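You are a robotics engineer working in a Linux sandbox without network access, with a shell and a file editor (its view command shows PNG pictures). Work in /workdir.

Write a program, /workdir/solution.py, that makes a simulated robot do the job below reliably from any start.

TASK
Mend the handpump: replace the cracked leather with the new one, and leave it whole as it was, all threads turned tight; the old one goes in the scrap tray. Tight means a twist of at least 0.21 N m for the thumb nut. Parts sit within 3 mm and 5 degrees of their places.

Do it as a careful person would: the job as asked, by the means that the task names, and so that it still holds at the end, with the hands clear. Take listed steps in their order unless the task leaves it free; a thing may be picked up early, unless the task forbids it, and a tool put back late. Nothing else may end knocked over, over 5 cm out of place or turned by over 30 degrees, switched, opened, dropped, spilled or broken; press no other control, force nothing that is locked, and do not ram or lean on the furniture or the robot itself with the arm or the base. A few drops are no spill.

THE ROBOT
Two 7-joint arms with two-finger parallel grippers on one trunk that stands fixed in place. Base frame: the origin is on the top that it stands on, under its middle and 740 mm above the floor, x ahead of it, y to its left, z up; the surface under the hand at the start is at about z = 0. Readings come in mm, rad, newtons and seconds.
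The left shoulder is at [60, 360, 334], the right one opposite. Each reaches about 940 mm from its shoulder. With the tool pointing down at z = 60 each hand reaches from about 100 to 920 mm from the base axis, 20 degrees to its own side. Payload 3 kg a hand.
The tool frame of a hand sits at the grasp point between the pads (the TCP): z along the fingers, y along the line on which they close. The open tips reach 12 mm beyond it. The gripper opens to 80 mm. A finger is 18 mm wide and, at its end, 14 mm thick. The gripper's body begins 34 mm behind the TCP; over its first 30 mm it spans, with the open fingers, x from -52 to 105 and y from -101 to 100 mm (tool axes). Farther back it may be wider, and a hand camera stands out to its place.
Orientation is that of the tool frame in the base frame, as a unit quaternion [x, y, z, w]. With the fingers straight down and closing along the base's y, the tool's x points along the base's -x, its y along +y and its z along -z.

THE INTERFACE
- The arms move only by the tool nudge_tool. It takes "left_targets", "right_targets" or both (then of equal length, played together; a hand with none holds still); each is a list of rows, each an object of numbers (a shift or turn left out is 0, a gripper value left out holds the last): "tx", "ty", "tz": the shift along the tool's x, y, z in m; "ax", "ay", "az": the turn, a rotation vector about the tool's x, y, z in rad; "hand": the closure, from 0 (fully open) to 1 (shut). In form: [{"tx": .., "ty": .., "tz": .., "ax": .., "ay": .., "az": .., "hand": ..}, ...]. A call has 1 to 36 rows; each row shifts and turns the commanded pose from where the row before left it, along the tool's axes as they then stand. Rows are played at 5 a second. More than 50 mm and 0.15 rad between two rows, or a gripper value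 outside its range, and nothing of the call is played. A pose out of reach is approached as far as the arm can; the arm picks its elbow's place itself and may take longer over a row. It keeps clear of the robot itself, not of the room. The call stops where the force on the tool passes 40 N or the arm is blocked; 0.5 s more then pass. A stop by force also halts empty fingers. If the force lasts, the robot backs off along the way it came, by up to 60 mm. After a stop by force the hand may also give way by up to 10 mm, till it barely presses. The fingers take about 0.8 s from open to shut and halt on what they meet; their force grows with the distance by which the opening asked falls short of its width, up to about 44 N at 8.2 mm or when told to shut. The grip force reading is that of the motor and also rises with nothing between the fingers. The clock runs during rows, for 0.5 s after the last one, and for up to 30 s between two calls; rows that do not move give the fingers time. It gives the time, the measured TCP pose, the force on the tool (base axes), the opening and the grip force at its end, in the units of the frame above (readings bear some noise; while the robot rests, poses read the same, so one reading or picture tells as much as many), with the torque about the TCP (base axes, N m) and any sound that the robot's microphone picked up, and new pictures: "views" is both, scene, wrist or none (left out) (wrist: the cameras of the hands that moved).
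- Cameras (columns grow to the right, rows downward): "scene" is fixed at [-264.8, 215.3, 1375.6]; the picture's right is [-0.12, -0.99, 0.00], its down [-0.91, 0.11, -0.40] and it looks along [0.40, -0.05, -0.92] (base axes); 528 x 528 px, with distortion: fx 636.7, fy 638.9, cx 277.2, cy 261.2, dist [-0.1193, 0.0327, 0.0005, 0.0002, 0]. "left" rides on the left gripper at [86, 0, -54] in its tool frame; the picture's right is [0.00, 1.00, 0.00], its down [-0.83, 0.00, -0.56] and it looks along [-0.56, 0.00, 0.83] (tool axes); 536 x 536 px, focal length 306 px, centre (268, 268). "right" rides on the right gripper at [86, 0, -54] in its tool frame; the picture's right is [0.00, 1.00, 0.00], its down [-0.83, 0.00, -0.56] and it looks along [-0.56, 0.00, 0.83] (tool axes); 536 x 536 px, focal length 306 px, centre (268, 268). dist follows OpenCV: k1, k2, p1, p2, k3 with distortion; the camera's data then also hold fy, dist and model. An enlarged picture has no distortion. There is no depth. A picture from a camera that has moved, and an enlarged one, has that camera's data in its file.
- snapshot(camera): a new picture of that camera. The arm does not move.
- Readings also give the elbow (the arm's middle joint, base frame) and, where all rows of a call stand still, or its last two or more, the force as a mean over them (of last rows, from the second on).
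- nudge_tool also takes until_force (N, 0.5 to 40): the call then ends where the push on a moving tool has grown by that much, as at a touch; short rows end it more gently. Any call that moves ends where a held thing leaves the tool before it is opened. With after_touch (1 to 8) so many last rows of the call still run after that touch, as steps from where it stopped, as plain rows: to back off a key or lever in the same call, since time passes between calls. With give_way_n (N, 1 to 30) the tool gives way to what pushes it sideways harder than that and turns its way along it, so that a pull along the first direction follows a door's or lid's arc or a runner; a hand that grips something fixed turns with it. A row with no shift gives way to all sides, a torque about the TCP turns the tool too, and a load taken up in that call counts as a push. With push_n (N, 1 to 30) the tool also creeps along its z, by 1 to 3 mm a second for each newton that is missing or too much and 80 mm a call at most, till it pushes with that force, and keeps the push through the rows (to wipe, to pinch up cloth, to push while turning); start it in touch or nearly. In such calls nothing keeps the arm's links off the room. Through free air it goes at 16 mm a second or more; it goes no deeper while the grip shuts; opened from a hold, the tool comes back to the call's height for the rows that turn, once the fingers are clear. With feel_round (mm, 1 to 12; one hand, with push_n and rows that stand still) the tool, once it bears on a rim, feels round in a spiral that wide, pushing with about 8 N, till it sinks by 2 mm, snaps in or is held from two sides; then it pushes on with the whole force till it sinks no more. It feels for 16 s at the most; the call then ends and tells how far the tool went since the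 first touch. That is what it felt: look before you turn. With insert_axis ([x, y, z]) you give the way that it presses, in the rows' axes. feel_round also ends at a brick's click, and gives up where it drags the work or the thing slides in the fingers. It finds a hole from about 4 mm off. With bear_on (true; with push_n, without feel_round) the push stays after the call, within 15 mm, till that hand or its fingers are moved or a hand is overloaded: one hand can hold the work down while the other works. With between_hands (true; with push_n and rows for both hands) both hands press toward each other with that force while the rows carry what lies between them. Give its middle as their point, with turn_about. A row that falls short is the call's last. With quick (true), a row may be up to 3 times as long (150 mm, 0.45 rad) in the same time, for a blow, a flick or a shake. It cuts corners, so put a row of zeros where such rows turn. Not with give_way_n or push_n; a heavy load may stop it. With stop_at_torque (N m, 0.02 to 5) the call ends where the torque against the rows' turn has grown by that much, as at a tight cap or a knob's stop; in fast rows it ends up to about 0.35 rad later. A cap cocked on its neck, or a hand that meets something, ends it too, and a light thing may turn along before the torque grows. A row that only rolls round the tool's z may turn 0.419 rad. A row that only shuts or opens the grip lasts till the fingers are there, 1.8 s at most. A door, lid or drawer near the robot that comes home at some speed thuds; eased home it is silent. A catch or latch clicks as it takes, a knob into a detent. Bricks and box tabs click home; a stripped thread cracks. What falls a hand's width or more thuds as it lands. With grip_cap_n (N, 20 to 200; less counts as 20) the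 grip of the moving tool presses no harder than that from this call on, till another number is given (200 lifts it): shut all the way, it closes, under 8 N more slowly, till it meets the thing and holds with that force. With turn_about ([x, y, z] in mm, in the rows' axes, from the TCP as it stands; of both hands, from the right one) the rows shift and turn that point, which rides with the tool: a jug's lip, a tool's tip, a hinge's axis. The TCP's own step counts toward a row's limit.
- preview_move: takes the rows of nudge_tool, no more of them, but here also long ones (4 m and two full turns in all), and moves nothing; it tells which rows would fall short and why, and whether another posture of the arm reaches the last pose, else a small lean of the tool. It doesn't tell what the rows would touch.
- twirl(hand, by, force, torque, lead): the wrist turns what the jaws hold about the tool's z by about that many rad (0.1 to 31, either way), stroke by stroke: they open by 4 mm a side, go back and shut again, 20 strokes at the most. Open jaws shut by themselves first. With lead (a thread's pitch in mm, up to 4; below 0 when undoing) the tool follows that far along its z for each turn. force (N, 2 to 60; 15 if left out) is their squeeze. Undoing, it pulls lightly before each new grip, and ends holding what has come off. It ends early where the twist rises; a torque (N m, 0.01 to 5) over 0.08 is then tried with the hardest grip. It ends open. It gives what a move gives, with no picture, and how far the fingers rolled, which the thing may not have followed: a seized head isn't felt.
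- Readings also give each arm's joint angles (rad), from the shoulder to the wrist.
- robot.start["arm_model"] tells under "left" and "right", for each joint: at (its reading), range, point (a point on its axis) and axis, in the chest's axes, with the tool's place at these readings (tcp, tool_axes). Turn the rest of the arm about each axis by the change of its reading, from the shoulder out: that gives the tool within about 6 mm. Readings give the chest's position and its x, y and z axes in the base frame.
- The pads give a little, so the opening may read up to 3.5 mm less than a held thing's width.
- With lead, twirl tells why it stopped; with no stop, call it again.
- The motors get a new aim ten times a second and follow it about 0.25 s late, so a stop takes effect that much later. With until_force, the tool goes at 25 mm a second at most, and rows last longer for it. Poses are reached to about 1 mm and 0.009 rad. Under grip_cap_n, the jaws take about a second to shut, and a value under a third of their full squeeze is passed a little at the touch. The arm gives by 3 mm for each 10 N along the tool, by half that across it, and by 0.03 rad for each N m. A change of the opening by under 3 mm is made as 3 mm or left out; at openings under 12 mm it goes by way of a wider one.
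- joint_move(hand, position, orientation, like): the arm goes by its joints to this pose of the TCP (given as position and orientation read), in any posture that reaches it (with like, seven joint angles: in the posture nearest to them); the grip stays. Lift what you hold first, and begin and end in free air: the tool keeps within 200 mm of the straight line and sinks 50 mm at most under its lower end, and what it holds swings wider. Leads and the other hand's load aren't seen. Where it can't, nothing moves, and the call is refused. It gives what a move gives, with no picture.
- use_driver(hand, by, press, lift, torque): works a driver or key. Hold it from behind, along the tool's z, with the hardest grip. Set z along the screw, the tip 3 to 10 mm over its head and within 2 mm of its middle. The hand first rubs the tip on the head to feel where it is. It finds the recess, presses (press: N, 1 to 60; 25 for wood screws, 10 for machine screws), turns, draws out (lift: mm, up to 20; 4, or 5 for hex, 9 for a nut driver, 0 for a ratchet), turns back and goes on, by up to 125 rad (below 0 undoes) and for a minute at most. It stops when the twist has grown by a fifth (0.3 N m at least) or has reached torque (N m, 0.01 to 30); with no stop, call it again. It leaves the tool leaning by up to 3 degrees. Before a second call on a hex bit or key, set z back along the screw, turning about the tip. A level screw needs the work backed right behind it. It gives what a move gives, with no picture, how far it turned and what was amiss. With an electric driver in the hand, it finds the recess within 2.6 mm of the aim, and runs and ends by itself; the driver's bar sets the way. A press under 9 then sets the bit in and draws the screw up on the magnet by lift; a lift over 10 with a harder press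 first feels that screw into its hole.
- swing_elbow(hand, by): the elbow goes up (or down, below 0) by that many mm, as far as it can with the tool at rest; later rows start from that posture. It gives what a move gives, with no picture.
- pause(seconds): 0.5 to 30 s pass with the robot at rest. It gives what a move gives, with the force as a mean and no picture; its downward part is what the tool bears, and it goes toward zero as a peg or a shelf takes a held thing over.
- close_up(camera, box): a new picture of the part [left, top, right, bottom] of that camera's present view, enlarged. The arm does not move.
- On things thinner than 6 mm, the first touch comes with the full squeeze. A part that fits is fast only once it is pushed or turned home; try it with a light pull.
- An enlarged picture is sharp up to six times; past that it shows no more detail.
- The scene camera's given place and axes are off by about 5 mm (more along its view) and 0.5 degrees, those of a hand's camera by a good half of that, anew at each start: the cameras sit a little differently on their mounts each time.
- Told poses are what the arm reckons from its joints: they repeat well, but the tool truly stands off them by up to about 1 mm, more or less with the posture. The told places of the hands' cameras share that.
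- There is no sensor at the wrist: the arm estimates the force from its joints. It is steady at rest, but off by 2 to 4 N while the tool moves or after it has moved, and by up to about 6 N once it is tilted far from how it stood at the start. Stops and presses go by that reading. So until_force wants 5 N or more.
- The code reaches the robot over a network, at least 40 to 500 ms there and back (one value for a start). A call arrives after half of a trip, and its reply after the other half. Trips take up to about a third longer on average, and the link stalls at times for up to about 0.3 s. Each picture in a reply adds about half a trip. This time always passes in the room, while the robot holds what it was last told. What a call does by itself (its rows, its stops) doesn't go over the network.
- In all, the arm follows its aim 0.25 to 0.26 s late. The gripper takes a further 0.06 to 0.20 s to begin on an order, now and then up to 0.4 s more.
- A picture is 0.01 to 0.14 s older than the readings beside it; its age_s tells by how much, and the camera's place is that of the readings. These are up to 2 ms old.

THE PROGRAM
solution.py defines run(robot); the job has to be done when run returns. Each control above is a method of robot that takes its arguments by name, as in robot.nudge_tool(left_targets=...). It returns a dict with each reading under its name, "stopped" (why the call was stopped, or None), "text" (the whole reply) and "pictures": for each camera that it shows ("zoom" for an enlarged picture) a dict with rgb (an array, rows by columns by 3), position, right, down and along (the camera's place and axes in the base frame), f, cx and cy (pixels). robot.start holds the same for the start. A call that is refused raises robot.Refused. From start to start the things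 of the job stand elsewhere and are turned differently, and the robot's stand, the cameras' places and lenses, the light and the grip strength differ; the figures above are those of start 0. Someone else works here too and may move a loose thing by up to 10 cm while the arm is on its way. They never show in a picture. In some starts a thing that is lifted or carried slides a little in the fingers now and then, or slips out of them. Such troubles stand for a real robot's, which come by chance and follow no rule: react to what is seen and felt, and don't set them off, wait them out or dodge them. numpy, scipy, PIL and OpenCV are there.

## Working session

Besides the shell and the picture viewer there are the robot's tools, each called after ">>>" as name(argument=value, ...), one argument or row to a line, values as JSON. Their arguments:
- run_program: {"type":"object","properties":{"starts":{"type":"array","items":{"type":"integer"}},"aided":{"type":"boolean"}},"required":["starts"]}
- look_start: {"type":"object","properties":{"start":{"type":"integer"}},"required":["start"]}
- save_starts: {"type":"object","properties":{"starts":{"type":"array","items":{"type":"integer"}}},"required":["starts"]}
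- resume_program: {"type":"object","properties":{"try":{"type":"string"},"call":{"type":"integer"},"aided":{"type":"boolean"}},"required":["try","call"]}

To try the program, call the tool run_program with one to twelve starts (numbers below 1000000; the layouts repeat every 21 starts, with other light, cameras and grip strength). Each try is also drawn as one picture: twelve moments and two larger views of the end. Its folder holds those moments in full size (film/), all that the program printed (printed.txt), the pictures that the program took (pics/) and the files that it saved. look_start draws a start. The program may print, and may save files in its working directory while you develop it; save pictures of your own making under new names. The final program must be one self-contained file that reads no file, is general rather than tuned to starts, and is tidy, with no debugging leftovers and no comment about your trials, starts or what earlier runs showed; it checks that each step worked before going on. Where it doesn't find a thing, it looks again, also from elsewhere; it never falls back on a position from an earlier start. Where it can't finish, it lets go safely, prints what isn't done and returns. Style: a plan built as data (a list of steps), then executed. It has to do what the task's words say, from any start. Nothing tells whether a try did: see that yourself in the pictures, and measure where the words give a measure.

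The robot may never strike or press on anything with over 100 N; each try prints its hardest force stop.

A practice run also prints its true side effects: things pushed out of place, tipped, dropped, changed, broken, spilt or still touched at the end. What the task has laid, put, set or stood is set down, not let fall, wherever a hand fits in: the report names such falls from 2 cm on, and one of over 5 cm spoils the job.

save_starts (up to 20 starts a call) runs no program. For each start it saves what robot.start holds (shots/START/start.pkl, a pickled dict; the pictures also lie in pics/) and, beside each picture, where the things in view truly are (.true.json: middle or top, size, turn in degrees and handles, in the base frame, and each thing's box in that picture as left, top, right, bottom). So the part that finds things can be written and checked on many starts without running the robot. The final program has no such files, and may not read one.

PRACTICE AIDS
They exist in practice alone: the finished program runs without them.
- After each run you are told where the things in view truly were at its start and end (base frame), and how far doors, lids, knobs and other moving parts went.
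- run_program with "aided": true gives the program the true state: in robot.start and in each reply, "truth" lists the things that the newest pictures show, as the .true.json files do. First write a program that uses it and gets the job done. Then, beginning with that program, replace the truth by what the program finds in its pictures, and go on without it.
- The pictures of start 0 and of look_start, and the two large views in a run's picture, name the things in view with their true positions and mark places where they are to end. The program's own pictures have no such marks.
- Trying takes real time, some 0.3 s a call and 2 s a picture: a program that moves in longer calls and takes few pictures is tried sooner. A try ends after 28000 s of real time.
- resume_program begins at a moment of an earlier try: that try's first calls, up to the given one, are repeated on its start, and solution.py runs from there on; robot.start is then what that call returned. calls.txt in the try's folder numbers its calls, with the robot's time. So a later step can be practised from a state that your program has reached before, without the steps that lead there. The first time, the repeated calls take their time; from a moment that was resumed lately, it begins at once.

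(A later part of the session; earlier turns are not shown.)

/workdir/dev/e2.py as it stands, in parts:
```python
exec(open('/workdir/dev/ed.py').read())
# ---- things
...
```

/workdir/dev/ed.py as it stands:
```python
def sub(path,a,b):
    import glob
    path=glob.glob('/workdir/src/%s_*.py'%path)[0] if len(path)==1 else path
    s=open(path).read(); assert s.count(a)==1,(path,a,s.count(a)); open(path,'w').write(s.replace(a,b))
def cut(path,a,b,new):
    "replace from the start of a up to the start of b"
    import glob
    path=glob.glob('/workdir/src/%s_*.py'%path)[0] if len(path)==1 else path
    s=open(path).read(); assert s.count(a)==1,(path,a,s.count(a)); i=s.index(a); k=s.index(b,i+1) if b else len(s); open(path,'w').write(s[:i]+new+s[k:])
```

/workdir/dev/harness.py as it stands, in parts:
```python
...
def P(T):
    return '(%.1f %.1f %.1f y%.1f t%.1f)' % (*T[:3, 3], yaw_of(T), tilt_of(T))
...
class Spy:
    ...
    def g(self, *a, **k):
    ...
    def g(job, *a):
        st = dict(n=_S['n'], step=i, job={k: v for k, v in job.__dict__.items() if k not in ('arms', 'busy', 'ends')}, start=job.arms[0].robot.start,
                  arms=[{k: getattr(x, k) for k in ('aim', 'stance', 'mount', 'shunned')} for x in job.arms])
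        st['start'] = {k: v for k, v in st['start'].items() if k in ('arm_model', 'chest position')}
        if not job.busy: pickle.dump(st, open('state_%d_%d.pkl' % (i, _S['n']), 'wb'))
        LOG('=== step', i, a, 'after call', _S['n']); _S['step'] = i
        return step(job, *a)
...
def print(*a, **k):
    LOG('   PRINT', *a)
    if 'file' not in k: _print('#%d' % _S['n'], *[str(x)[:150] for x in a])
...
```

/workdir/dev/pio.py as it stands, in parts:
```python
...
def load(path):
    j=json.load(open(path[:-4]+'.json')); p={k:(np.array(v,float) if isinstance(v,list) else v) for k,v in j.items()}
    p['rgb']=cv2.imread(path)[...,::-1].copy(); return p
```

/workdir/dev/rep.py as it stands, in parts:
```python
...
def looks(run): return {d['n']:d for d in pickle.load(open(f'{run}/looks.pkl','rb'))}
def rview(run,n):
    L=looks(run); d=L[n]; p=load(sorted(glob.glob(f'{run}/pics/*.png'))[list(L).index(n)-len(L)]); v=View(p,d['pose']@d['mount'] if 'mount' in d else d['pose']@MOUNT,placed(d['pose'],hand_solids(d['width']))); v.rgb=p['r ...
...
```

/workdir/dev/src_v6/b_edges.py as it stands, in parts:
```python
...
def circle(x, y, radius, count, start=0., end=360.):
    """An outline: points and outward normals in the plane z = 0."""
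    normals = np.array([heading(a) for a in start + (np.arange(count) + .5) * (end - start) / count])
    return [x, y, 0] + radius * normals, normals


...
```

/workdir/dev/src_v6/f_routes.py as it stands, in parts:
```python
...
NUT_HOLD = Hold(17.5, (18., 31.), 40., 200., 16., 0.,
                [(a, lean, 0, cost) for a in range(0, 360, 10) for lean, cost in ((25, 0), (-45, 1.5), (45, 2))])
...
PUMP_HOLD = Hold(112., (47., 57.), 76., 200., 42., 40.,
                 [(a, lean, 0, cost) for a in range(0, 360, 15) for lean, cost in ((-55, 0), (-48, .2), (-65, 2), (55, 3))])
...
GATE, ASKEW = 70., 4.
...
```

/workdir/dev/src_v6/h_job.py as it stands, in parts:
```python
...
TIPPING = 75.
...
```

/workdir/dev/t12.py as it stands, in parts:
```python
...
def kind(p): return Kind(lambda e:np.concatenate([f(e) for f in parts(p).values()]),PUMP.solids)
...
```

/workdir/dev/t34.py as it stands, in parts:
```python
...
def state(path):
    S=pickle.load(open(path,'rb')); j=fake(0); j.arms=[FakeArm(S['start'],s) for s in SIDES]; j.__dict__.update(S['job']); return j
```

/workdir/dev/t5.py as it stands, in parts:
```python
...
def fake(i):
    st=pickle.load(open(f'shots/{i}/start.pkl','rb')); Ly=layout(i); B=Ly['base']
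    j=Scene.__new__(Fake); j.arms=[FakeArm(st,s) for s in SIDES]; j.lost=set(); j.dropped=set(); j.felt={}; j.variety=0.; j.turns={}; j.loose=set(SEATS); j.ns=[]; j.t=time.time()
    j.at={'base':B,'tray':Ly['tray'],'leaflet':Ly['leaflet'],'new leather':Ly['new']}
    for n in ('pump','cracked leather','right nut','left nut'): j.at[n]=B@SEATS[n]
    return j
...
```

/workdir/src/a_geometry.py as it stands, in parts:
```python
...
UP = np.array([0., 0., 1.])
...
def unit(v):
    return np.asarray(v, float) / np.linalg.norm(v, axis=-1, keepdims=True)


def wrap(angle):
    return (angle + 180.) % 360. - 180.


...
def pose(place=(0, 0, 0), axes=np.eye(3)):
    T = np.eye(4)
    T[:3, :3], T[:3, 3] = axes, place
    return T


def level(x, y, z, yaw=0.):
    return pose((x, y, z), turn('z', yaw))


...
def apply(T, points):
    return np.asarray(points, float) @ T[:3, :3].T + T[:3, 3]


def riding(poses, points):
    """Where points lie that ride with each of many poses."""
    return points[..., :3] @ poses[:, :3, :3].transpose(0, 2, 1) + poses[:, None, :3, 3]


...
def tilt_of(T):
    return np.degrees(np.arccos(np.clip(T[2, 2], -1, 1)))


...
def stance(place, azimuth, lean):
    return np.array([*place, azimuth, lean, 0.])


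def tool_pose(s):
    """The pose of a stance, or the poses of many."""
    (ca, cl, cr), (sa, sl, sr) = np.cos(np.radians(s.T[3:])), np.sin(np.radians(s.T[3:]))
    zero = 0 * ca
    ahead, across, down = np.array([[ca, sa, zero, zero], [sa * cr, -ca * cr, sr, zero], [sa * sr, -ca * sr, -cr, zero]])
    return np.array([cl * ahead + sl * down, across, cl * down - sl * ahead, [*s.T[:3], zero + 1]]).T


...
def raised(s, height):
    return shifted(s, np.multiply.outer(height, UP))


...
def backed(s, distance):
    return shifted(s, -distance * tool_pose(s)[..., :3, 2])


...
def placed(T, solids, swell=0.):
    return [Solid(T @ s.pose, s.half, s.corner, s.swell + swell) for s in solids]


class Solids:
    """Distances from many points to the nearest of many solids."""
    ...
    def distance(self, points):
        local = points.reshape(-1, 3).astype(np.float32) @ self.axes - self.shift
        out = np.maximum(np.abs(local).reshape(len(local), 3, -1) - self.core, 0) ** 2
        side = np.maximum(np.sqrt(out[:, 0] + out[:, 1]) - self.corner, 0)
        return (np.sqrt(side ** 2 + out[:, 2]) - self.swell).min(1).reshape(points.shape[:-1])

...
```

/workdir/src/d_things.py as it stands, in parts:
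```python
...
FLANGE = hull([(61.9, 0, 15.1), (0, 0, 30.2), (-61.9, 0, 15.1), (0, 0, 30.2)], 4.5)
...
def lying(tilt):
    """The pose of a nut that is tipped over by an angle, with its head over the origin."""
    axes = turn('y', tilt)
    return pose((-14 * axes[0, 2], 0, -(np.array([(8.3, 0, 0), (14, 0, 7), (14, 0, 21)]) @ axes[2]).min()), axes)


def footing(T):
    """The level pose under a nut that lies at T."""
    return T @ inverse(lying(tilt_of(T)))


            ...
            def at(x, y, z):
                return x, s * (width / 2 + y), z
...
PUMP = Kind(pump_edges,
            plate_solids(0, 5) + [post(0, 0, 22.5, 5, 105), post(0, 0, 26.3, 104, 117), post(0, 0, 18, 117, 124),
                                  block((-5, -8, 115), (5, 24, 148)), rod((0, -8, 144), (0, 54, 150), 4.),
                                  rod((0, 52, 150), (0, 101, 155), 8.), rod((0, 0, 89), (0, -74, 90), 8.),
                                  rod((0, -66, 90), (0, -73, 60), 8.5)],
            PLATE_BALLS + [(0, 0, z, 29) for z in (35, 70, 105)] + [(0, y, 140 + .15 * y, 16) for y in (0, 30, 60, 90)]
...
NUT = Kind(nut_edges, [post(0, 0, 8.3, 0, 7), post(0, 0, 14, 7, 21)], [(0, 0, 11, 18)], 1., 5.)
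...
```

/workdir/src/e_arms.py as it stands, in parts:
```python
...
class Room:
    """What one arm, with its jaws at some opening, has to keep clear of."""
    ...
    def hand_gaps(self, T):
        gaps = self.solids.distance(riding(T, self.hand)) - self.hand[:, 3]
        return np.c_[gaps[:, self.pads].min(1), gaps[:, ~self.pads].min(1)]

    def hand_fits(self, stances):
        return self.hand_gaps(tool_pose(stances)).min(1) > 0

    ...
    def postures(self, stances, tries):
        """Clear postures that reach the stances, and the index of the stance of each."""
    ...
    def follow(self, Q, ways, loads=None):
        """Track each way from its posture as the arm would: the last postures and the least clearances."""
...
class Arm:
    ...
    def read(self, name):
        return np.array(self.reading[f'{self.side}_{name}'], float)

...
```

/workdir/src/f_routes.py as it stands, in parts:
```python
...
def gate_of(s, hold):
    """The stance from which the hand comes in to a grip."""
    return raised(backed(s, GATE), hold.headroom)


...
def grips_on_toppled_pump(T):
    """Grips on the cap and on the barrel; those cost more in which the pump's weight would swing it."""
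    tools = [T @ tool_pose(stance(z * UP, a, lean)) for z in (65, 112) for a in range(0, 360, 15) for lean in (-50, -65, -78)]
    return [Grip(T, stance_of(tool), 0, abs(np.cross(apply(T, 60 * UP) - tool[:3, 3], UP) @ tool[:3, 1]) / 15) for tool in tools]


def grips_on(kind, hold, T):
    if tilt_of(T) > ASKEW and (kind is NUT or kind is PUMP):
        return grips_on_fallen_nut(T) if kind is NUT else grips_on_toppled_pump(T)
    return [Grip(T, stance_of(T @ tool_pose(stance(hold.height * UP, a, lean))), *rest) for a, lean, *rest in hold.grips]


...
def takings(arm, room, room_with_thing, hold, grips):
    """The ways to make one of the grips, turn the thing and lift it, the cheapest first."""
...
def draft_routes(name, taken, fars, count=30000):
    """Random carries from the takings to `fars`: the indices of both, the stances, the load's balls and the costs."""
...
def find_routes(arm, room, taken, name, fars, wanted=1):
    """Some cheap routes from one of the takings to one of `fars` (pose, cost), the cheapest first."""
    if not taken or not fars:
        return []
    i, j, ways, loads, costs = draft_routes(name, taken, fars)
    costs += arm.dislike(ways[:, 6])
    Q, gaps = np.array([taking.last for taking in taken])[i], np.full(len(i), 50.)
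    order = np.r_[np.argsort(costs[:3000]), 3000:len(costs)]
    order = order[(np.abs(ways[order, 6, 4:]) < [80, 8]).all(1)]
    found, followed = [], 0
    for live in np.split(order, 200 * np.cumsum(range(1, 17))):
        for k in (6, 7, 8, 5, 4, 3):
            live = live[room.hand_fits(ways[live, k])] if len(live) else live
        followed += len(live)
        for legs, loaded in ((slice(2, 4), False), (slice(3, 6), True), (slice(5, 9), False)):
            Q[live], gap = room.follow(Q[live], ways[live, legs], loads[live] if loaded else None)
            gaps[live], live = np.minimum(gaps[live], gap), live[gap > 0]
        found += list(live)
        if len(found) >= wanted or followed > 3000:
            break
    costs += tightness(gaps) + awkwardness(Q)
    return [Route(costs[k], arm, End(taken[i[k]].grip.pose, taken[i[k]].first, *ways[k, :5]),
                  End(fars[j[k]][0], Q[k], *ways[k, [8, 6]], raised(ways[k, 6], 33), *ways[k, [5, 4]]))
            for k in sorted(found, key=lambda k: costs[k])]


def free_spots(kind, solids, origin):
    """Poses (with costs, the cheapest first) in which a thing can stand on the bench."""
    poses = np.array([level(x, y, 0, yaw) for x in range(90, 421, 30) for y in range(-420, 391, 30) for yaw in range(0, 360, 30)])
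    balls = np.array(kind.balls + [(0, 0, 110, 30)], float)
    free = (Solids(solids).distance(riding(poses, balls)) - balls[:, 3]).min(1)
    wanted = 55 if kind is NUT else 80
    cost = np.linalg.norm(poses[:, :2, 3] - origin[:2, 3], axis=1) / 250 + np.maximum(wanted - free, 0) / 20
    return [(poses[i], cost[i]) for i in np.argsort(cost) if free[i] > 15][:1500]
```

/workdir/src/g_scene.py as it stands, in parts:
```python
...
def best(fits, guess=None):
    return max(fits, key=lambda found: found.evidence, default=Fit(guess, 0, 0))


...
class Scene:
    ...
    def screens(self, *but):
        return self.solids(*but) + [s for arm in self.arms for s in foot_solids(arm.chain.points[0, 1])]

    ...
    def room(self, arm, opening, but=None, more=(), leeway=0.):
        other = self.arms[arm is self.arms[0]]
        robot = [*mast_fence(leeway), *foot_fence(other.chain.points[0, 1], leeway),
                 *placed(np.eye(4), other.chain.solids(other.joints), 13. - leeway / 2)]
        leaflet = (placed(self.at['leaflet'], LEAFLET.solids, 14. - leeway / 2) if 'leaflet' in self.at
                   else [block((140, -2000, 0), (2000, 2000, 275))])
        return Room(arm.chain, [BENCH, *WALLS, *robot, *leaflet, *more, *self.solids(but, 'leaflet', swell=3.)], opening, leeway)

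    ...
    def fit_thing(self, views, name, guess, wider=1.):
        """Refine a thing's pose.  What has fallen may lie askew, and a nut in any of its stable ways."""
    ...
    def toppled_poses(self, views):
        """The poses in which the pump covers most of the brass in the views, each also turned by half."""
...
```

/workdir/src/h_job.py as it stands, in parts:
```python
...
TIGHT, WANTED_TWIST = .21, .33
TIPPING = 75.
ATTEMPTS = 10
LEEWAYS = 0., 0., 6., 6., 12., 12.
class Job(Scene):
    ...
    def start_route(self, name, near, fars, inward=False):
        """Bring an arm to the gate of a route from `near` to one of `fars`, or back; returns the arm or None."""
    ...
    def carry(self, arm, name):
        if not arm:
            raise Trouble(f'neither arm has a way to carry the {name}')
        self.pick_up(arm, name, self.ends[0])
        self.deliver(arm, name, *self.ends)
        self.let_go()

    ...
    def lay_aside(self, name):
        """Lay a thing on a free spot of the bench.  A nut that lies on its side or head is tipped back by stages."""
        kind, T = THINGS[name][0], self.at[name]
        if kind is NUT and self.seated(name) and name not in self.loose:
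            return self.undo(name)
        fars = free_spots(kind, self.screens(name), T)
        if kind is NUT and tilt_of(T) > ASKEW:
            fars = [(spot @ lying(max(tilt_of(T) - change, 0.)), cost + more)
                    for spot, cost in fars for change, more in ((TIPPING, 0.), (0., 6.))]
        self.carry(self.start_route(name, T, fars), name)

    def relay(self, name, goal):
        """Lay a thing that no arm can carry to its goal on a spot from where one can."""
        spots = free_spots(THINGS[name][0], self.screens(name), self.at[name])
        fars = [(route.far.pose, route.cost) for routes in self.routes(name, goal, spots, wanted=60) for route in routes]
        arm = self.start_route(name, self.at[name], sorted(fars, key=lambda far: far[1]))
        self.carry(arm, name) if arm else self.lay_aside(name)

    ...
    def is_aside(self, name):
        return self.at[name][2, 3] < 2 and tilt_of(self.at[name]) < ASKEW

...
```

```bash
cd /workdir; cat > dev/t49.py <<'EOF'
__name__='x'; exec(open('/workdir/dev/t34.py').read())
run='dev/keep/032/032_start60'; n=256
views=[rview(run,n),rview(run,n+1)]; j=state(sorted(glob.glob(run+'/state_*'))[-1]); j.at=dict(views[0].d['at']); j.lost=set()
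j.at['pump']=T=best(j.fit_thing(views,'pump',T,1.5) for T in j.toppled_poses(views)[:4]).pose
print({k:P(v) for k,v in j.at.items()})
G=grips_on(PUMP,PUMP_HOLD,T); S=np.array([g.stance for g in G])
arm=j.arms[0]
own=Room(arm.chain,placed(T,PUMP.solids),76.,0); room=j.room(arm,76.,'pump',(),6.)
a=own.hand_gaps(tool_pose(S)); b=room.hand_gaps(tool_pose(S)); c=room.hand_gaps(tool_pose(gate_of(S,PUMP_HOLD))); d=own.hand_gaps(tool_pose(gate_of(S,PUMP_HOLD)))
for i in range(len(S)):
    if b[i].min()>0 and a[i].min()>-6:
        Q,_=j.room(arm,76.,'pump',(),6.).postures(S[i:i+1],60); Q2,_=j.room(j.arms[1],76.,'pump',(),6.).postures(S[i:i+1],60)
        print((65,112)[i//72],i%72//3*15,(-50,-65,-78)[i%3],S[i].round(),'own',a[i].round(),'room',b[i].round(),'gate',c[i].round(),d[i].round(),len(Q),len(Q2))
EOF
OMP_NUM_THREADS=1 python3 dev/t49.py
```

```text
{'base': '(186.2 30.1 0.0 y-90.0 t0.0)', 'pump': '(288.4 -34.0 17.6 y-70.0 t41.4)', 'cracked leather': '(186.2 30.1 70.0 y-90.0 t0.0)', 'right nut': '(270.8 -149.8 -0.0 y-90.0 t0.0)', 'left nut': '(180.3 210.5 -0.0 y30.0 t0.0)', 'tray': '(365.8 208.9 -0.0 y87.5 t0.0)', 'new leather': '(174.7 -225.9 -0.0 y-78.4 t0.0)', 'leaflet': '(480.5 -202.5 -0.0 y-74.5 t0.0)'}
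65 195 -65 [252. -56.  66. 121. -65.  41.] own [10. -3.] room [0. 1.] gate [67. 58.] [27. 39.] 17 21
65 210 -65 [252. -56.  66. 141. -52.  40.] own [15. -4.] room [3. 1.] gate [75. 70.] [20. 23.] 25 26
65 225 -65 [252. -56.  66. 159. -41.  35.] own [15. -5.] room [11.  0.] gate [87. 64.] [12. 12.] 18 23
65 240 -65 [252. -56.  66. 174. -33.  28.] own [15. -6.] room [18. 16.] gate [101.  60.] [15. 14.] 24 31
112 0 -50 [225. -72. 102. -78. -37. -40.] own [1. 6.] room [18.  1.] gate [55. 30.] [48. 63.] 8 23
112 90 -50 [225. -72. 102.  20. -90. -10.] own [11.  5.] room [9. 1.] gate [53. 20.] [43. 57.] 0 3
112 165 -50 [225. -72. 102.  84. -74.  35.] own [7. 8.] room [ 5. 19.] gate [89.  7.] [41. 57.] 0 0
112 165 -65 [225. -72. 102.  84. -89.  35.] own [7. 6.] room [ 5. 20.] gate [84. 22.] [39. 55.] 0 0
112 165 -78 [ 225.  -72.  102.   84. -102.   35.] own [7. 6.] room [5. 9.] gate [79. 20.] [38. 52.] 0 7
112 180 -50 [225. -72. 102. 102. -63.  40.] own [1. 6.] room [16. 31.] gate [100.  37.] [37. 52.] 0 0
112 180 -65 [225. -72. 102. 102. -78.  40.] own [3. 6.] room [16. 27.] gate [97. 53.] [39. 54.] 11 0
112 180 -78 [225. -72. 102. 102. -91.  40.] own [4. 7.] room [16. 17.] gate [90. 39.] [40. 56.] 14 15
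112 195 -65 [225. -72. 102. 121. -65.  41.] own [ 4. -5.] room [27. 31.] gate [107.  73.] [26. 38.] 19 0
112 195 -78 [225. -72. 102. 121. -78.  41.] own [4. 6.] room [28. 26.] gate [93. 63.] [27. 40.] 28 28
112 210 -78 [225. -72. 102. 141. -65.  40.] own [11. -3.] room [39. 33.] gate [102.  78.] [10. 21.] 26 27
```

```bash
cd /workdir; cat > dev/t49.py <<'EOF'
__name__='x'; exec(open('/workdir/dev/t34.py').read())
run='dev/keep/032/032_start60'; n=256
j=state(sorted(glob.glob(run+'/state_*'))[-1]); j.at=dict(looks(run)[n]['at']); j.lost=set()
try: T=np.load('/tmp/T60.npy')
except Exception:
    views=[rview(run,n),rview(run,n+1)]; T=best(j.fit_thing(views,'pump',T,1.5) for T in j.toppled_poses(views)[:4]).pose; np.save('/tmp/T60.npy',T)
j.at['pump']=T; hold=PUMP_HOLD
G=grips_on(PUMP,PUMP_HOLD,T)
for arm in j.arms:
  room=j.room(arm,76.,'pump',placed(T,PUMP.solids),6.); bare=j.room(arm,76.,'pump',(),6.)
  for i,g in enumerate(G):
    s=g.stance; way=np.array([gate_of(s,hold),backed(s,55),s,raised(s,42)])
    if not room.hand_fits(way[:3]).all(): continue
    Q,_=room.postures(way[:1],100); out=[len(Q)]
    for k in range(3):
        if len(Q): Q,gap=(room if k<2 else bare).follow(Q,np.tile(way[k:k+2],(len(Q),1,1))); Q=Q[gap>0]; out.append(len(Q))
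    print(arm.side,(65,112)[i//72],i%72//3*15,(-50,-65,-78)[i%3],s.round(),out)
EOF
OMP_NUM_THREADS=1 python3 dev/t49.py
```

```text
left 112 165 -50 [225. -72. 102.  84. -74.  35.] [0]
left 112 165 -65 [225. -72. 102.  84. -89.  35.] [0]
left 112 180 -50 [225. -72. 102. 102. -63.  40.] [0]
left 112 180 -65 [225. -72. 102. 102. -78.  40.] [0]
left 112 180 -78 [225. -72. 102. 102. -91.  40.] [0]
left 112 195 -78 [225. -72. 102. 121. -78.  41.] [0]
right 112 165 -50 [225. -72. 102.  84. -74.  35.] [0]
right 112 165 -65 [225. -72. 102.  84. -89.  35.] [0]
right 112 180 -50 [225. -72. 102. 102. -63.  40.] [0]
right 112 180 -65 [225. -72. 102. 102. -78.  40.] [0]
right 112 180 -78 [225. -72. 102. 102. -91.  40.] [0]
right 112 195 -78 [225. -72. 102. 121. -78.  41.] [0]
```

```bash
cd /workdir; cat > /tmp/e1.py <<'EOF'
exec(open('dev/ed.py').read())
sub('f','''    tools = [T @ tool_pose(stance(z * UP, a, lean)) for z in (65, 112) for a in range(0, 360, 15) for lean in (-50, -65, -78)]
''','''    tools = [T @ tool_pose(stance(z * UP, a, lean)) for z in (50, 62, 75, 112) for a in range(0, 360, 10)
             for lean in (-48, -55, -62, -70, -78, 55, 70)]
''')
EOF
python3 /tmp/e1.py; sed -i 's/(65,112)\[i\/\/72\],i%72\/\/3\*15,(-50,-65,-78)\[i%3\]/(50,62,75,112)[i\/\/252],i%252\/\/7*10,(-48,-55,-62,-70,-78,55,70)[i%7]/' dev/t49.py; OMP_NUM_THREADS=1 python3 dev/t49.py | grep -v '\[0\]'
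```

```text
left 75 230 -78 [246. -60.  74. 164. -51.  33.] [56, 0]
left 75 240 -78 [246. -60.  74. 174. -46.  28.] [45, 0]
left 112 10 70 [225. -72. 102. -65.  74. -41.] [28, 28, 28, 28]
left 112 190 -70 [225. -72. 102. 115. -74.  41.] [29, 27, 27, 27]
left 112 200 -78 [225. -72. 102. 128. -74.  41.] [33, 33, 30, 30]
right 75 230 -78 [246. -60.  74. 164. -51.  33.] [62, 0]
right 75 240 -78 [246. -60.  74. 174. -46.  28.] [59, 0]
right 112 200 -78 [225. -72. 102. 128. -74.  41.] [7, 7, 7, 6]
```

```bash
cd /workdir; cat > /tmp/e1.py <<'EOF'
exec(open('dev/ed.py').read())
sub('f','(50, 62, 75, 112)','(60, 75, 112)')
sub('f','(-48, -55, -62, -70, -78, 55, 70)','(-48, -55, -62, -70, -78, -86, 55, 70)')
sub('f','< [80, 8])','< [90, 8])')
EOF
python3 /tmp/e1.py
cat > dev/t50.py <<'EOF'
__name__='x'; exec(open('/workdir/dev/t34.py').read())
from scipy.spatial import ConvexHull
def sph(c,r): return np.array(c)+r*unit(np.random.default_rng(1).normal(size=(60,3)))
pts=np.concatenate([FLANGE[0],FLANGE[0]+5*UP,circle(0,0,26.3,24)[0]+117*UP,sph((0,101,155),8),sph((0,-74,90),8),sph((0,-73,60),8.5),sph((0,-8,144),5)])
H=ConvexHull(pts); com=np.array([0,0,60.]); R=np.random.default_rng(int(sys.argv[1]))
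def rest_pose():
    d=unit(np.r_[R.normal(size=2),-.6]); 
    for k in range(3000):
        p=pts[(pts@d).argmax()]-com; g=p-(p@d)*d; d=unit(d-.0001*g)
    A=Rotation.align_vectors([-UP],[d])[0].as_matrix(); T=pose((0,0,0),A); T[2,3]=-apply(T,pts)[:,2].min(); return T
for trial in range(14):
    i=int(R.integers(21)); j=fake(i); B=j.at['base']
    j.at['right nut']=level(B[0,3]+90,B[1,3]-170,0); j.at['left nut']=level(B[0,3]+130,B[1,3]+100,0)
    while True:
        T=rest_pose()
        if tilt_of(T)>10: break
    S=Solids(j.screens('pump'))
    while True:
        X=level(*(B[:2,3]+R.normal(0,110,2)+[60,0]),0,R.uniform(0,360))@T
        if X[0,3]>100 and S.distance(apply(X,np.r_[pts,[(0,0,z) for z in range(0,120,10)]])).min()>3: break
    j.at['pump']=X; print(i,P(X),'up',X[2,:3],end=' '); j.lay_aside('pump')
    if j.is_aside('pump'): print('       roll %.0f z %.0f'%(j.ends[0].grip[5],j.ends[1].grip[2]))
EOF
export OMP_NUM_THREADS=1; (python3 dev/t50.py 0 > /tmp/o1 2>&1 &  python3 dev/t50.py 6 > /tmp/o2 2>&1; wait); cat /tmp/o1 /tmp/o2 | cut -c1-220
```

```text
17 (339.4 84.2 27.0 y-156.7 t63.4) up [ 0.21 -0.87  0.45] pump      l c2.8 [401, 210] [389.  -3. -15. -31.] [420.  30.  20. -70.]  path 2 3 t 5
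       roll -55 z 112
13 (332.2 144.3 69.2 y97.1 t112.6) up [ 0.85  0.36 -0.38] pump      r c3.0 [485, 238] [369. 186.  50.  35.] [420. 210.  20. -78.]  path 3 3 t 5
       roll 3 z 60
5 (167.6 154.2 27.5 y-28.5 t63.8) up [-0.22 -0.87  0.44] pump      l c4.8 [139, 231] [225. 237.  86. -20.] [420. 390. 100. -70.]  path 3 3 t 4
       roll -47 z 112
6 (143.6 132.8 22.8 y-166.0 t49.1) up [-0.18  0.73  0.65] pump      l c3.7 [58, 220] [126. 174. 139. -43.] [420. 180. 260. -86.]  path 4 2 t 5
       roll -27 z 60
15 (345.6 190.3 69.0 y74.6 t112.5) up [ 0.85  0.37 -0.38] pump      l c3.5 [205, 43] [395. 215.  31.  35.] [420. 390.  70. -78.] via path 4 4 t 7
       roll 12 z 60
10 (120.3 172.7 22.8 y-128.8 t49.1) up [0.18 0.73 0.65] pump      l c5.6 [1, 12] [ 82. 215. 114. -40.] [420. 390. 260. -86.]  path 3 3 t 11
       roll 19 z 75
10 (307.4 -385.0 27.0 y148.6 t63.4) up [ 0.22 -0.87  0.45] pump NO ROUTE [0, 0, 0, 0, 0, 0, 0, 0, 0, 0, 0, 0]
19 (359.3 -50.6 22.8 y35.6 t49.1) up [-0.18  0.73  0.65] pump      l c3.4 [430, 94] [391. -83. -11. -47.] [420. 330.  90. -86.]  path 3 4 t 5
       roll -33 z 60
3 (325.1 54.9 26.9 y175.6 t63.1) up [ 0.22 -0.87  0.45] pump      l c5.7 [470, 142] [329. -45. -43. -16.] [360.  60. -10. -55.]  path 2 4 t 4
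       roll -55 z 112
14 (266.2 -18.5 69.0 y84.4 t112.5) up [ 0.85  0.36 -0.38] pump      r c5.8 [531, 365] [311.  14.  41.  35.] [420.  30. -80. -78.] via path 4 3 t 8
       roll 12 z 60
0 (398.3 199.1 22.8 y-154.0 t49.1) up [0.18 0.73 0.66] pump      l c3.8 [153, 139] [ 374.  280. -142.  -64.] [420. 240. -90. -48.]  path 2 4 t 4
       roll -47 z 112
14 (142.9 244.6 68.5 y177.7 t112.0) up [-0.85  0.37 -0.37] pump      r c9.7 [0, 0, 0, 0, 0, 0, 0, 0, 0, 14] [214. 320.  46.  26.] [420.  30. -80. -86.]  path 4 5 t 8
       roll -3 z 112
7 (269.9 -44.4 23.0 y70.5 t49.3) up [-0.18  0.74  0.65] pump      l c2.7 [318, 327] [353. -60.  74.  75.] [420.  30.  70.  70.]  path 4 4 t 5
       roll -49 z 112
20 (340.8 42.8 69.1 y-64.7 t112.5) up [ 0.85  0.36 -0.38] pump      r c6.6 [13, 45] [ 319.   -8. -112.   35.] [ 390.  390. -250.  -78.] via path 5 3 t 6
       roll 3 z 60
9 (306.6 49.7 68.6 y100.6 t112.2) up [-0.85  0.36 -0.38] pump      l c3.7 [147, 133] [354.  21. -32.  26.] [420. 360. 100. -86.]  path 4 4 t 4
       roll -3 z 60
11 (466.2 -10.0 27.1 y-30.2 t63.7) up [ 0.22 -0.87  0.44] pump      r c5.7 [260, 508] [507.  82.   9. -26.] [390.  60.  30. -55.] via path 3 3 t 4
       roll 59 z 112
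6 (259.2 139.3 68.6 y-176.5 t112.0) up [-0.85  0.37 -0.37] pump      l c2.4 [151, 77] [293. 183.  47.  35.] [420. 210.  20. -78.]  path 3 3 t 3
       roll -12 z 60
1 (388.9 65.8 68.6 y-90.5 t112.1) up [-0.85  0.37 -0.38] pump      r c2.7 [12, 26] [347. 103. 129.  28.] [360. 330. 120. -86.]  path 5 3 t 3
       roll -21 z 60
16 (236.3 94.3 72.2 y-91.6 t114.5) up [ 0.91 -0.   -0.41] pump NO ROUTE [0, 0, 0, 0, 0, 0, 0, 0, 0, 0, 0, 0]
5 (102.8 195.3 27.0 y-136.2 t63.4) up [-0.21 -0.87  0.45] pump      l c5.2 [68, 485] [164. 116. -77.  -1.] [ 300.  390. -120.  -55.] via path 3 2 t 6
       roll 40 z 112
15 (308.4 191.3 27.0 y-98.4 t63.6) up [-0.21 -0.87  0.44] pump      l c5.2 [483, 70] [405. 166. 120.  31.] [420. 390. 130.  70.]  path 3 4 t 6
       roll -55 z 112
18 (338.6 -177.6 22.7 y-92.8 t48.9) up [-0.18  0.73  0.66] pump      l c2.2 [155, 266] [ 255. -187.  -89.  -44.] [ 300. -360.  -80.  -48.]  path 3 4 t 4
       roll -49 z 112
13 (415.4 -2.1 26.9 y-107.7 t63.0) up [ 0.21 -0.86  0.45] pump      l c10.1 [59, 43] [ 513.  -22. -179.   10.] [ 300.  -30. -320.   70.] via path 4 4 t 9
       roll 23 z 112
1 (350.4 196.4 23.0 y-125.5 t49.3) up [-0.18  0.74  0.65] pump      l c1.6 [465, 77] [ 274.  234. -107.  -85.] [ 390.  240. -100.  -78.]  path 4 3 t 4
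       roll -49 z 112
14 (216.3 -243.4 27.0 y-149.8 t63.5) up [ 0.22 -0.87  0.45] pump      l c12.4 [0, 0, 0, 0, 0, 0, 0, 0, 2, 0] [ 276. -324.  -46.    8.] [240. 360. 120. -55.] via path 3 5 t 12
       roll -14 z 112
6 (318.4 85.7 27.0 y56.0 t63.3) up [-0.21 -0.87  0.45] pump      r c3.0 [46, 238] [242. 150.  78. -23.] [420. 210.  30. -48.]  path 3 5 t 3
       roll 60 z 112
12 (425.5 374.7 72.6 y37.4 t114.7) up [-0.91 -0.   -0.42] pump      r c7.9 [1, 24] [ 345.  313. -143.   29.] [420. 360.  30. -86.] via path 5 4 t 12
       roll 0 z 112
2 (363.5 -63.7 72.9 y139.4 t114.9) up [ 0.91  0.   -0.42] pump      r c3.9 [76, 14] [322. -28. 126.  32.] [390. 360.  90. -86.]  path 4 3 t 2
       roll -27 z 60
```

```bash
cd /workdir; cat > dev/t49.py <<'EOF'
__name__='x'; exec(open('/workdir/dev/t34.py').read())
j=state('dev/keep/032/032_start63/state_5_249.pkl'); name='left nut'
T=j.at[name]=level(360,240,0,30)@lying(90)
print({k:P(v) for k,v in j.at.items()})
fars=free_spots(NUT,j.screens(name),T)
fars=[(spot @ lying(max(tilt_of(T) - change, 0.)), cost + more) for spot, cost in fars for change, more in ((TIPPING, 0.), (0., 6.))]
for arm in j.arms:
    room,tk=j.takings(arm,name,NUT_HOLD,T,0.)
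    print(Counter((round(wrap(t.grip.stance[3]-30)),t.grip.stance[4]) for t in tk if t.grip.cost==0))
    i,k,ways,loads,costs=draft_routes(name,tk,fars)
    ok=(np.abs(ways[:,6,4:])<[90,8]).all(1); tip=k%2==0
    print(ok.mean(),(ok&tip).sum(),(ok&tip)[:3000].sum(),Counter(ways[ok&tip,6,4].round()), room.hand_fits(ways[ok&tip,6]).sum())
    r=find_routes(arm,room,tk,name,fars); print([(round(x.cost,1),round(tilt_of(x.far.pose))) for x in r[:5]])
EOF
OMP_NUM_THREADS=1 python3 dev/t49.py
```

```text
{'base': '(186.2 80.2 -0.0 y-89.8 t0.0)', 'pump': '(186.2 80.2 74.0 y-89.8 t0.0)', 'cracked leather': '(186.2 80.2 70.0 y-89.8 t0.0)', 'right nut': '(299.8 -91.9 -0.0 y-90.0 t0.0)', 'left nut': '(347.9 233.0 14.0 y30.0 t90.0)', 'tray': '(272.2 353.3 -0.0 y64.5 t0.0)', 'new leather': '(138.2 -97.6 -0.0 y149.3 t0.0)', 'leaflet': '(489.6 -113.3 0.0 y-84.5 t0.0)'}
Counter({(-180, np.float64(-25.0)): 8, (-180, np.float64(-12.0)): 7, (0, np.float64(12.0)): 7, (0, np.float64(25.0)): 6, (-180, np.float64(-38.0)): 4, (-180, np.float64(12.0)): 1})
0.7099333333333333 6446 602 Counter({np.float64(63.0): 3021, np.float64(-63.0): 1379, np.float64(50.0): 1007, np.float64(-50.0): 521, np.float64(37.0): 420, np.float64(87.0): 98}) 180
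[(np.float64(6.7), 90), (np.float64(6.8), 90), (np.float64(6.9), 90), (np.float64(6.9), 90), (np.float64(7.0), 90)]
Counter({(-180, np.float64(-25.0)): 7, (-180, np.float64(-12.0)): 6, (0, np.float64(0.0)): 4, (0, np.float64(25.0)): 4, (-180, np.float64(0.0)): 3, (0, np.float64(12.0)): 3})
0.6854666666666667 5671 573 Counter({np.float64(75.0): 1785, np.float64(63.0): 1084, np.float64(-63.0): 872, np.float64(50.0): 825, np.float64(-75.0): 753, np.float64(-50.0): 352}) 145
[(np.float64(6.9), 90), (np.float64(7.1), 90), (np.float64(7.1), 90), (np.float64(7.2), 90), (np.float64(7.2), 90)]
```

```bash
cd /workdir; cat >> dev/t49.py <<'EOF'
    for lean in (-50,37,50,-63):
        m=np.flatnonzero(ok&tip&(ways[:,6,4].round()==lean))
        if not len(m): continue
        print(' lean',lean,len(m),[room.hand_fits(ways[m,k]).sum() for k in range(3,9)],room.hand_gaps(tool_pose(ways[m[:3],6])).round(1).tolist(),ways[m[0],6])
        m=m[np.all([room.hand_fits(ways[m,k]) for k in range(3,9)],0)]
        Q=np.array([t.last for t in tk])[i]
        for legs, loaded in ((slice(2, 4), False), (slice(3, 6), True), (slice(5, 9), False)):
            Q[m],gap=room.follow(Q[m],ways[m,legs],loads[m] if loaded else None); m=m[gap>0]; print('   ',len(m),end='')
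        print(costs[m].round(1)[:10])
EOF
OMP_NUM_THREADS=1 python3 dev/t49.py | tail -n +2 | cut -c1-250
```

```text
Counter({(-180, np.float64(-25.0)): 8, (-180, np.float64(-12.0)): 7, (0, np.float64(12.0)): 7, (0, np.float64(25.0)): 6, (-180, np.float64(-38.0)): 4, (-180, np.float64(12.0)): 1})
0.7099333333333333 6446 602 Counter({np.float64(63.0): 3021, np.float64(-63.0): 1379, np.float64(50.0): 1007, np.float64(-50.0): 521, np.float64(37.0): 420, np.float64(87.0): 98}) 180
[(np.float64(6.7), 90), (np.float64(6.8), 90), (np.float64(6.9), 90), (np.float64(6.9), 90), (np.float64(7.0), 90)]
 lean -50 521 [np.int64(521), np.int64(334), np.int64(367), np.int64(180), np.int64(281), np.int64(281)] [[3.4, -12.0], [3.4, -39.0], [3.4, -36.2]] [356.62 240.    16.58  -0.   -50.    -0.  ]
    73    7    3[1.9 2.2 2.7]
 lean 37 420 [np.int64(420), np.int64(270), np.int64(273), np.int64(0), np.int64(229), np.int64(229)] [[3.0, -18.6], [3.0, -16.3], [3.0, -16.3]] [ 388.31 -422.93   16.58  240.     37.     -0.  ]
    0    0    0[]
 lean 50 1007 [np.int64(1007), np.int64(666), np.int64(562), np.int64(0), np.int64(289), np.int64(289)] [[3.4, -23.0], [3.4, -44.1], [3.4, -83.0]] [360.   236.62  16.58 270.    50.    -0.  ]
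    0    0    0[]
 lean -63 1379 [np.int64(1379), np.int64(921), np.int64(856), np.int64(0), np.int64(434), np.int64(434)] [[4.2, -9.9], [4.2, -9.9], [4.2, -16.4]] [360.   123.38  16.58 -90.   -63.    -0.  ]
    0    0    0[]
Counter({(-180, np.float64(-25.0)): 7, (-180, np.float64(-12.0)): 6, (0, np.float64(0.0)): 4, (0, np.float64(25.0)): 4, (-180, np.float64(0.0)): 3, (0, np.float64(12.0)): 3})
0.6854666666666667 5671 573 Counter({np.float64(75.0): 1785, np.float64(63.0): 1084, np.float64(-63.0): 872, np.float64(50.0): 825, np.float64(-75.0): 753, np.float64(-50.0): 352}) 145
[(np.float64(6.9), 90), (np.float64(7.1), 90), (np.float64(7.1), 90), (np.float64(7.2), 90), (np.float64(7.2), 90)]
 lean -50 352 [np.int64(352), np.int64(217), np.int64(249), np.int64(145), np.int64(210), np.int64(210)] [[3.4, -67.0], [3.4, 1.6], [3.4, 5.0]] [ 362.93 -178.31   16.58 -150.    -50.     -0.  ]
    64    1    0[]
 lean 50 825 [np.int64(825), np.int64(533), np.int64(492), np.int64(0), np.int64(290), np.int64(290)] [[3.4, -23.0], [3.4, -51.8], [3.4, -23.0]] [362.93 181.69  16.58 390.    50.    -0.  ]
    0    0    0[]
 lean -63 872 [np.int64(872), np.int64(575), np.int64(607), np.int64(0), np.int64(347), np.int64(347)] [[4.2, -53.7], [4.2, -9.9], [4.2, -9.9]] [ 362.93 -298.31   16.58 -150.    -63.     -0.  ]
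    0    0    0[]
```

```bash
cd /workdir; cat > /tmp/e1.py <<'EOF'
exec(open('dev/ed.py').read())
sub('h','''            fars = [(spot @ lying(max(tilt_of(T) - change, 0.)), cost + more)
                    for spot, cost in fars for change, more in ((TIPPING, 0.), (0., 6.))]
''','''            stages = [(lying(tilt), more) for tilt, more in TIPPING if tilt < tilt_of(T) - 20] + [(lying(tilt_of(T)), 8.)]
            fars = [(spot @ lie, cost + more) for spot, cost in fars for lie, more in stages]
''')
sub('h','''TIPPING = 75.
''','''# The tilts, with their costs, from which a nut that is let go settles more nearly upright.
TIPPING = (5., 0.), (15., 0.), (26., 1.), (51., 3.), (105., 4.), (115., 5.)
''')
EOF
python3 /tmp/e1.py
cat > dev/t51.py <<'EOF'
__name__='x'; exec(open('/workdir/dev/t34.py').read())
R=np.random.default_rng(int(sys.argv[1])); import io,contextlib
for trial in range(16):
    i=int(R.integers(21)); j=fake(i); B=j.at['base']; name='left nut'
    j.at['right nut']=level(B[0,3]+90,B[1,3]-170,0)
    S=Solids(j.screens(name)); tilt=R.choice([51,90,90,180])
    while True:
        X=level(*(B[:2,3]+R.normal(0,100,2)+[40,0]),0,R.uniform(0,360))
        if X[0,3]>60 and S.distance(apply(X,[(0,0,14)])).min()>15: break
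    j.at[name]=X@lying(tilt); out=[]; t=time.time(); gap=S.distance(apply(X,[(0,0,14)])).min()-14
    for k in range(5):
        T=j.at[name]
        with contextlib.redirect_stdout(io.StringIO()): j.lay_aside(name)
        if j.at[name] is T: out.append('none'); break
        a=tilt_of(j.at[name]); out.append(round(a)); a=0 if a<30 else 51 if a<67 else 90 if a<120 else 180
        j.at[name]=footing(j.at[name])@lying(a)
        if a==0: break
    print(i,P(X),'gap %.0f'%gap,tilt,out,'%.0fs'%(time.time()-t),flush=True)
EOF
export OMP_NUM_THREADS=1; (python3 dev/t51.py 0 > /tmp/o1 2>&1 &  python3 dev/t51.py 6 > /tmp/o2 2>&1; wait); cat /tmp/o1 /tmp/o2 | cut -c1-220
```

```text
17 (270.7 -90.4 0.0 y-23.4 t0.0) gap 61 90 [51, 15] 7s
5 (180.1 -252.5 0.0 y12.1 t0.0) gap 48 180 [180, 180, 180, 180, 180] 11s
16 (217.2 184.3 0.0 y10.2 t0.0) gap 8 90 [90, 26] 5s
0 (100.1 231.4 0.0 y-146.1 t0.0) gap 19 51 [51, 15] 10s
10 (422.0 210.2 0.0 y-60.2 t0.0) gap 57 90 [51, 15] 7s
8 (105.2 29.6 0.0 y21.1 t0.0) gap 7 180 ['none'] 1s
14 (265.5 73.0 0.0 y-73.3 t0.0) gap 6 90 [90, 90, 90, 26] 8s
14 (399.9 -19.6 0.0 y107.5 t0.0) gap 54 51 [5] 2s
18 (283.4 212.2 0.0 y-1.8 t0.0) gap 14 90 [51, 26] 5s
12 (319.5 34.9 0.0 y179.1 t0.0) gap 60 180 [180, 180, 180, 180, 115] 17s
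8 (98.2 93.0 0.0 y41.4 t0.0) gap 14 90 ['none'] 1s
2 (150.5 148.9 0.0 y5.3 t0.0) gap 8 90 [90, 26] 5s
2 (329.1 -3.9 0.0 y-63.9 t0.0) gap 69 180 [115, 51, 15] 7s
4 (85.8 80.3 0.0 y-27.5 t0.0) gap 26 90 ['none'] 1s
20 (264.6 -28.2 0.0 y5.8 t0.0) gap 5 90 [26] 1s
1 (368.1 2.6 0.0 y124.0 t0.0) gap 42 180 [105, 26] 6s
9 (99.4 16.2 0.0 y-117.2 t0.0) gap 13 90 ['none'] 1s
15 (241.4 229.7 0.0 y18.6 t0.0) gap 2 90 [90, 26] 5s
18 (264.0 -28.0 0.0 y74.7 t0.0) gap 4 180 ['none'] 1s
11 (405.9 27.4 0.0 y44.0 t0.0) gap 67 180 [115, 90, 26] 13s
16 (89.8 200.8 0.0 y114.9 t0.0) gap 7 51 ['none'] 2s
8 (334.6 -22.6 0.0 y-37.9 t0.0) gap 58 90 [90, 51, 26] 8s
8 (285.8 33.6 0.0 y23.6 t0.0) gap 26 90 [15] 3s
10 (235.9 -116.4 0.0 y-72.1 t0.0) gap 19 180 [180, 180, 180, 180, 180] 9s
18 (73.7 -9.2 0.0 y162.6 t0.0) gap 14 180 ['none'] 2s
4 (283.4 174.8 0.0 y75.9 t0.0) gap 12 90 [90, 90, 90, 90, 90] 11s
6 (230.6 -123.6 0.0 y-78.7 t0.0) gap 21 90 [90, 51, 26] 7s
0 (352.8 -69.6 0.0 y21.3 t0.0) gap 24 180 [115, 51, 15] 7s
12 (160.2 -93.9 0.0 y-168.9 t0.0) gap 10 90 [90, 51, 15] 6s
7 (309.5 -62.0 0.0 y94.7 t0.0) gap 29 51 [26] 2s
12 (329.6 -80.6 0.0 y-96.4 t0.0) gap 52 180 [180, 115, 51, 15] 11s
20 (74.7 -65.5 0.0 y143.9 t0.0) gap 35 180 [180, 115, 90, 51, 26] 14s
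```

```bash
cd /workdir; cat > /tmp/e1.py <<'EOF'
exec(open('dev/ed.py').read())
cut('h','''        fars = free_spots(kind, self.screens(name), T)
''','''    def relay(''','''        spots, arm = free_spots(kind, self.screens(name), T), None
        if kind is NUT and tilt_of(T) > ASKEW:
            stages = [(lying(tilt), more) for tilt, more in TIPPING if tilt < tilt_of(T) - 20]
            arm = self.start_route(name, T, [(spot @ lie, cost + more) for spot, cost in spots for lie, more in stages])
            spots = [(spot @ lying(tilt_of(T)), cost) for spot, cost in spots]
        self.carry(arm or self.start_route(name, T, spots), name)

''')
sub('h','''if tilt < tilt_of(T) - 20]''','''if tilt < max(tilt_of(T) - 20, 6)]''')
EOF
python3 /tmp/e1.py
export OMP_NUM_THREADS=1; (python3 dev/t51.py 0 > /tmp/o1 2>&1 &  python3 dev/t51.py 6 > /tmp/o2 2>&1; wait); cat /tmp/o1 /tmp/o2 | cut -c1-220 | awk '{print $1,$2,$3,$7,$8,$9,$10,$11,$12,$13,$14,$15}' | paste - - | column -t -s $'\t'
```

```text
bash: column: command not found
```

```bash
cd /workdir; cat /tmp/o1 /tmp/o2 | cut -c1-120; grep -n "def lay_aside" -A14 src/h_job.py
```

```text
17 (270.7 -90.4 0.0 y-23.4 t0.0) gap 61 90 [51, 15] 5s
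5 (180.1 -252.5 0.0 y12.1 t0.0) gap 48 180 [115, 90, 90, 51, 26] 56s
16 (217.2 184.3 0.0 y10.2 t0.0) gap 8 90 [51, 15] 5s
0 (100.1 231.4 0.0 y-146.1 t0.0) gap 19 51 [51, 15] 27s
10 (422.0 210.2 0.0 y-60.2 t0.0) gap 57 90 [51, 5] 6s
8 (105.2 29.6 0.0 y21.1 t0.0) gap 7 180 ['none'] 3s
14 (265.5 73.0 0.0 y-73.3 t0.0) gap 6 90 [90, 90, 90, 90, 90] 69s
14 (399.9 -19.6 0.0 y107.5 t0.0) gap 54 51 [15] 2s
18 (283.4 212.2 0.0 y-1.8 t0.0) gap 14 90 [51, 15] 4s
12 (319.5 34.9 0.0 y179.1 t0.0) gap 60 180 [115, 26] 16s
8 (98.2 93.0 0.0 y41.4 t0.0) gap 14 90 ['none'] 2s
2 (150.5 148.9 0.0 y5.3 t0.0) gap 8 90 [90, 15] 25s
2 (329.1 -3.9 0.0 y-63.9 t0.0) gap 69 180 [115, 51, 15] 7s
4 (85.8 80.3 0.0 y-27.5 t0.0) gap 26 90 ['none'] 2s
20 (264.6 -28.2 0.0 y5.8 t0.0) gap 5 90 [26] 1s
1 (368.1 2.6 0.0 y124.0 t0.0) gap 42 180 [105, 51, 5] 9s
9 (99.4 16.2 0.0 y-117.2 t0.0) gap 13 90 ['none'] 2s
15 (241.4 229.7 0.0 y18.6 t0.0) gap 2 90 [90, 26] 7s
18 (264.0 -28.0 0.0 y74.7 t0.0) gap 4 180 ['none'] 3s
11 (405.9 27.4 0.0 y44.0 t0.0) gap 67 180 [115, 51, 15] 9s
16 (89.8 200.8 0.0 y114.9 t0.0) gap 7 51 ['none'] 3s
8 (334.6 -22.6 0.0 y-37.9 t0.0) gap 58 90 [90, 90, 90, 90, 51] 50s
8 (285.8 33.6 0.0 y23.6 t0.0) gap 26 90 [15] 2s
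10 (235.9 -116.4 0.0 y-72.1 t0.0) gap 19 180 [115, 26] 18s
18 (73.7 -9.2 0.0 y162.6 t0.0) gap 14 180 ['none'] 3s
4 (283.4 174.8 0.0 y75.9 t0.0) gap 12 90 [90, 51, 26] 35s
6 (230.6 -123.6 0.0 y-78.7 t0.0) gap 21 90 [90, 51, 26] 17s
0 (352.8 -69.6 0.0 y21.3 t0.0) gap 24 180 [115, 51, 26] 8s
12 (160.2 -93.9 0.0 y-168.9 t0.0) gap 10 90 [90, 51, 5] 9s
7 (309.5 -62.0 0.0 y94.7 t0.0) gap 29 51 [26] 3s
12 (329.6 -80.6 0.0 y-96.4 t0.0) gap 52 180 [115, 51, 15] 28s
20 (74.7 -65.5 0.0 y143.9 t0.0) gap 35 180 [180, 105, 90, 51, 26] 42s
338:    def lay_aside(self, name):
339-        """Lay a thing on a free spot of the bench.  A nut that lies on its side or head is tipped back by stages."""
340-        kind, T = THINGS[name][0], self.at[name]
341-        if kind is NUT and self.seated(name) and name not in self.loose:
342-            return self.undo(name)
343-        spots, arm = free_spots(kind, self.screens(name), T), None
344-        if kind is NUT and tilt_of(T) > ASKEW:
345-            stages = [(lying(tilt), more) for tilt, more in TIPPING if tilt < max(tilt_of(T) - 20, 6)]
346-            arm = self.start_route(name, T, [(spot @ lie, cost + more) for spot, cost in spots for lie, more in stages])
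347-            spots = [(spot @ lying(tilt_of(T)), cost) for spot, cost in spots]
348-        self.carry(arm or self.start_route(name, T, spots), name)
349-
350-    def relay(self, name, goal):
351-        """Lay a thing that no arm can carry to its goal on a spot from where one can."""
352-        spots = free_spots(THINGS[name][0], self.screens(name), self.at[name])
```

```bash
cd /workdir; cat > /tmp/e1.py <<'EOF'
exec(open('dev/ed.py').read())
cut('f','def free_spots(',None,'''def free_spots(kind, solids, origin):
    """Poses (with costs, the cheapest first) in which a thing that is at `origin` can stand elsewhere on the bench."""
    poses = np.array([level(x, y, 0, yaw) for x in range(90, 421, 30) for y in range(-420, 391, 30) for yaw in range(0, 360, 30)])
    balls = np.array(kind.balls + [(0, 0, 110, 30)], float)
    free = (Solids(solids).distance(riding(poses, balls)) - balls[:, 3]).min(1)
    wanted = 120 if tilt_of(origin) > ASKEW else 55 if kind is NUT else 80
    away = np.linalg.norm(poses[:, :2, 3] - origin[:2, 3], axis=1)
    cost = away / 250 + np.maximum(wanted - free, 0) / 20
    return [(poses[i], cost[i]) for i in np.argsort(cost) if free[i] > 15 and away[i] > 70][:1500]
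''')
EOF
python3 /tmp/e1.py
export OMP_NUM_THREADS=1; (python3 dev/t51.py 0 > /tmp/o1 2>&1 &  python3 dev/t51.py 6 > /tmp/o2 2>&1; wait); cat /tmp/o1 /tmp/o2 | grep -v none | sed 's/.*gap//' | tr '\n' ';'
```

```text
 61 90 [51, 5] 7s; 48 180 [115, 26] 7s; 8 90 [51, 15] 5s; 57 90 [51, 15] 6s; 6 90 [90, 51, 26] 11s; 54 51 [15] 4s; 14 90 [51, 26] 6s; 60 180 [115, 51, 15] 21s; 8 90 [90, 26] 26s; 69 180 [115, 15] 6s; 5 90 [15] 2s; 42 180 [105, 15] 7s; 2 90 [90, 26] 8s; 67 180 [115, 51, 15] 12s; 58 90 [90, 26] 11s; 26 90 [15] 3s; 19 180 [180, 115, 51, 15] 35s; 12 90 [90, 51, 51, 51, 26] 49s; 21 90 [90, 26] 14s; 24 180 [115, 51, 26] 7s; 10 90 [90, 51, 51, 15] 34s; 29 51 [26] 3s; 52 180 [115, 51, 26] 10s; 35 180 [180, 105, 90, 15] 28s;
```

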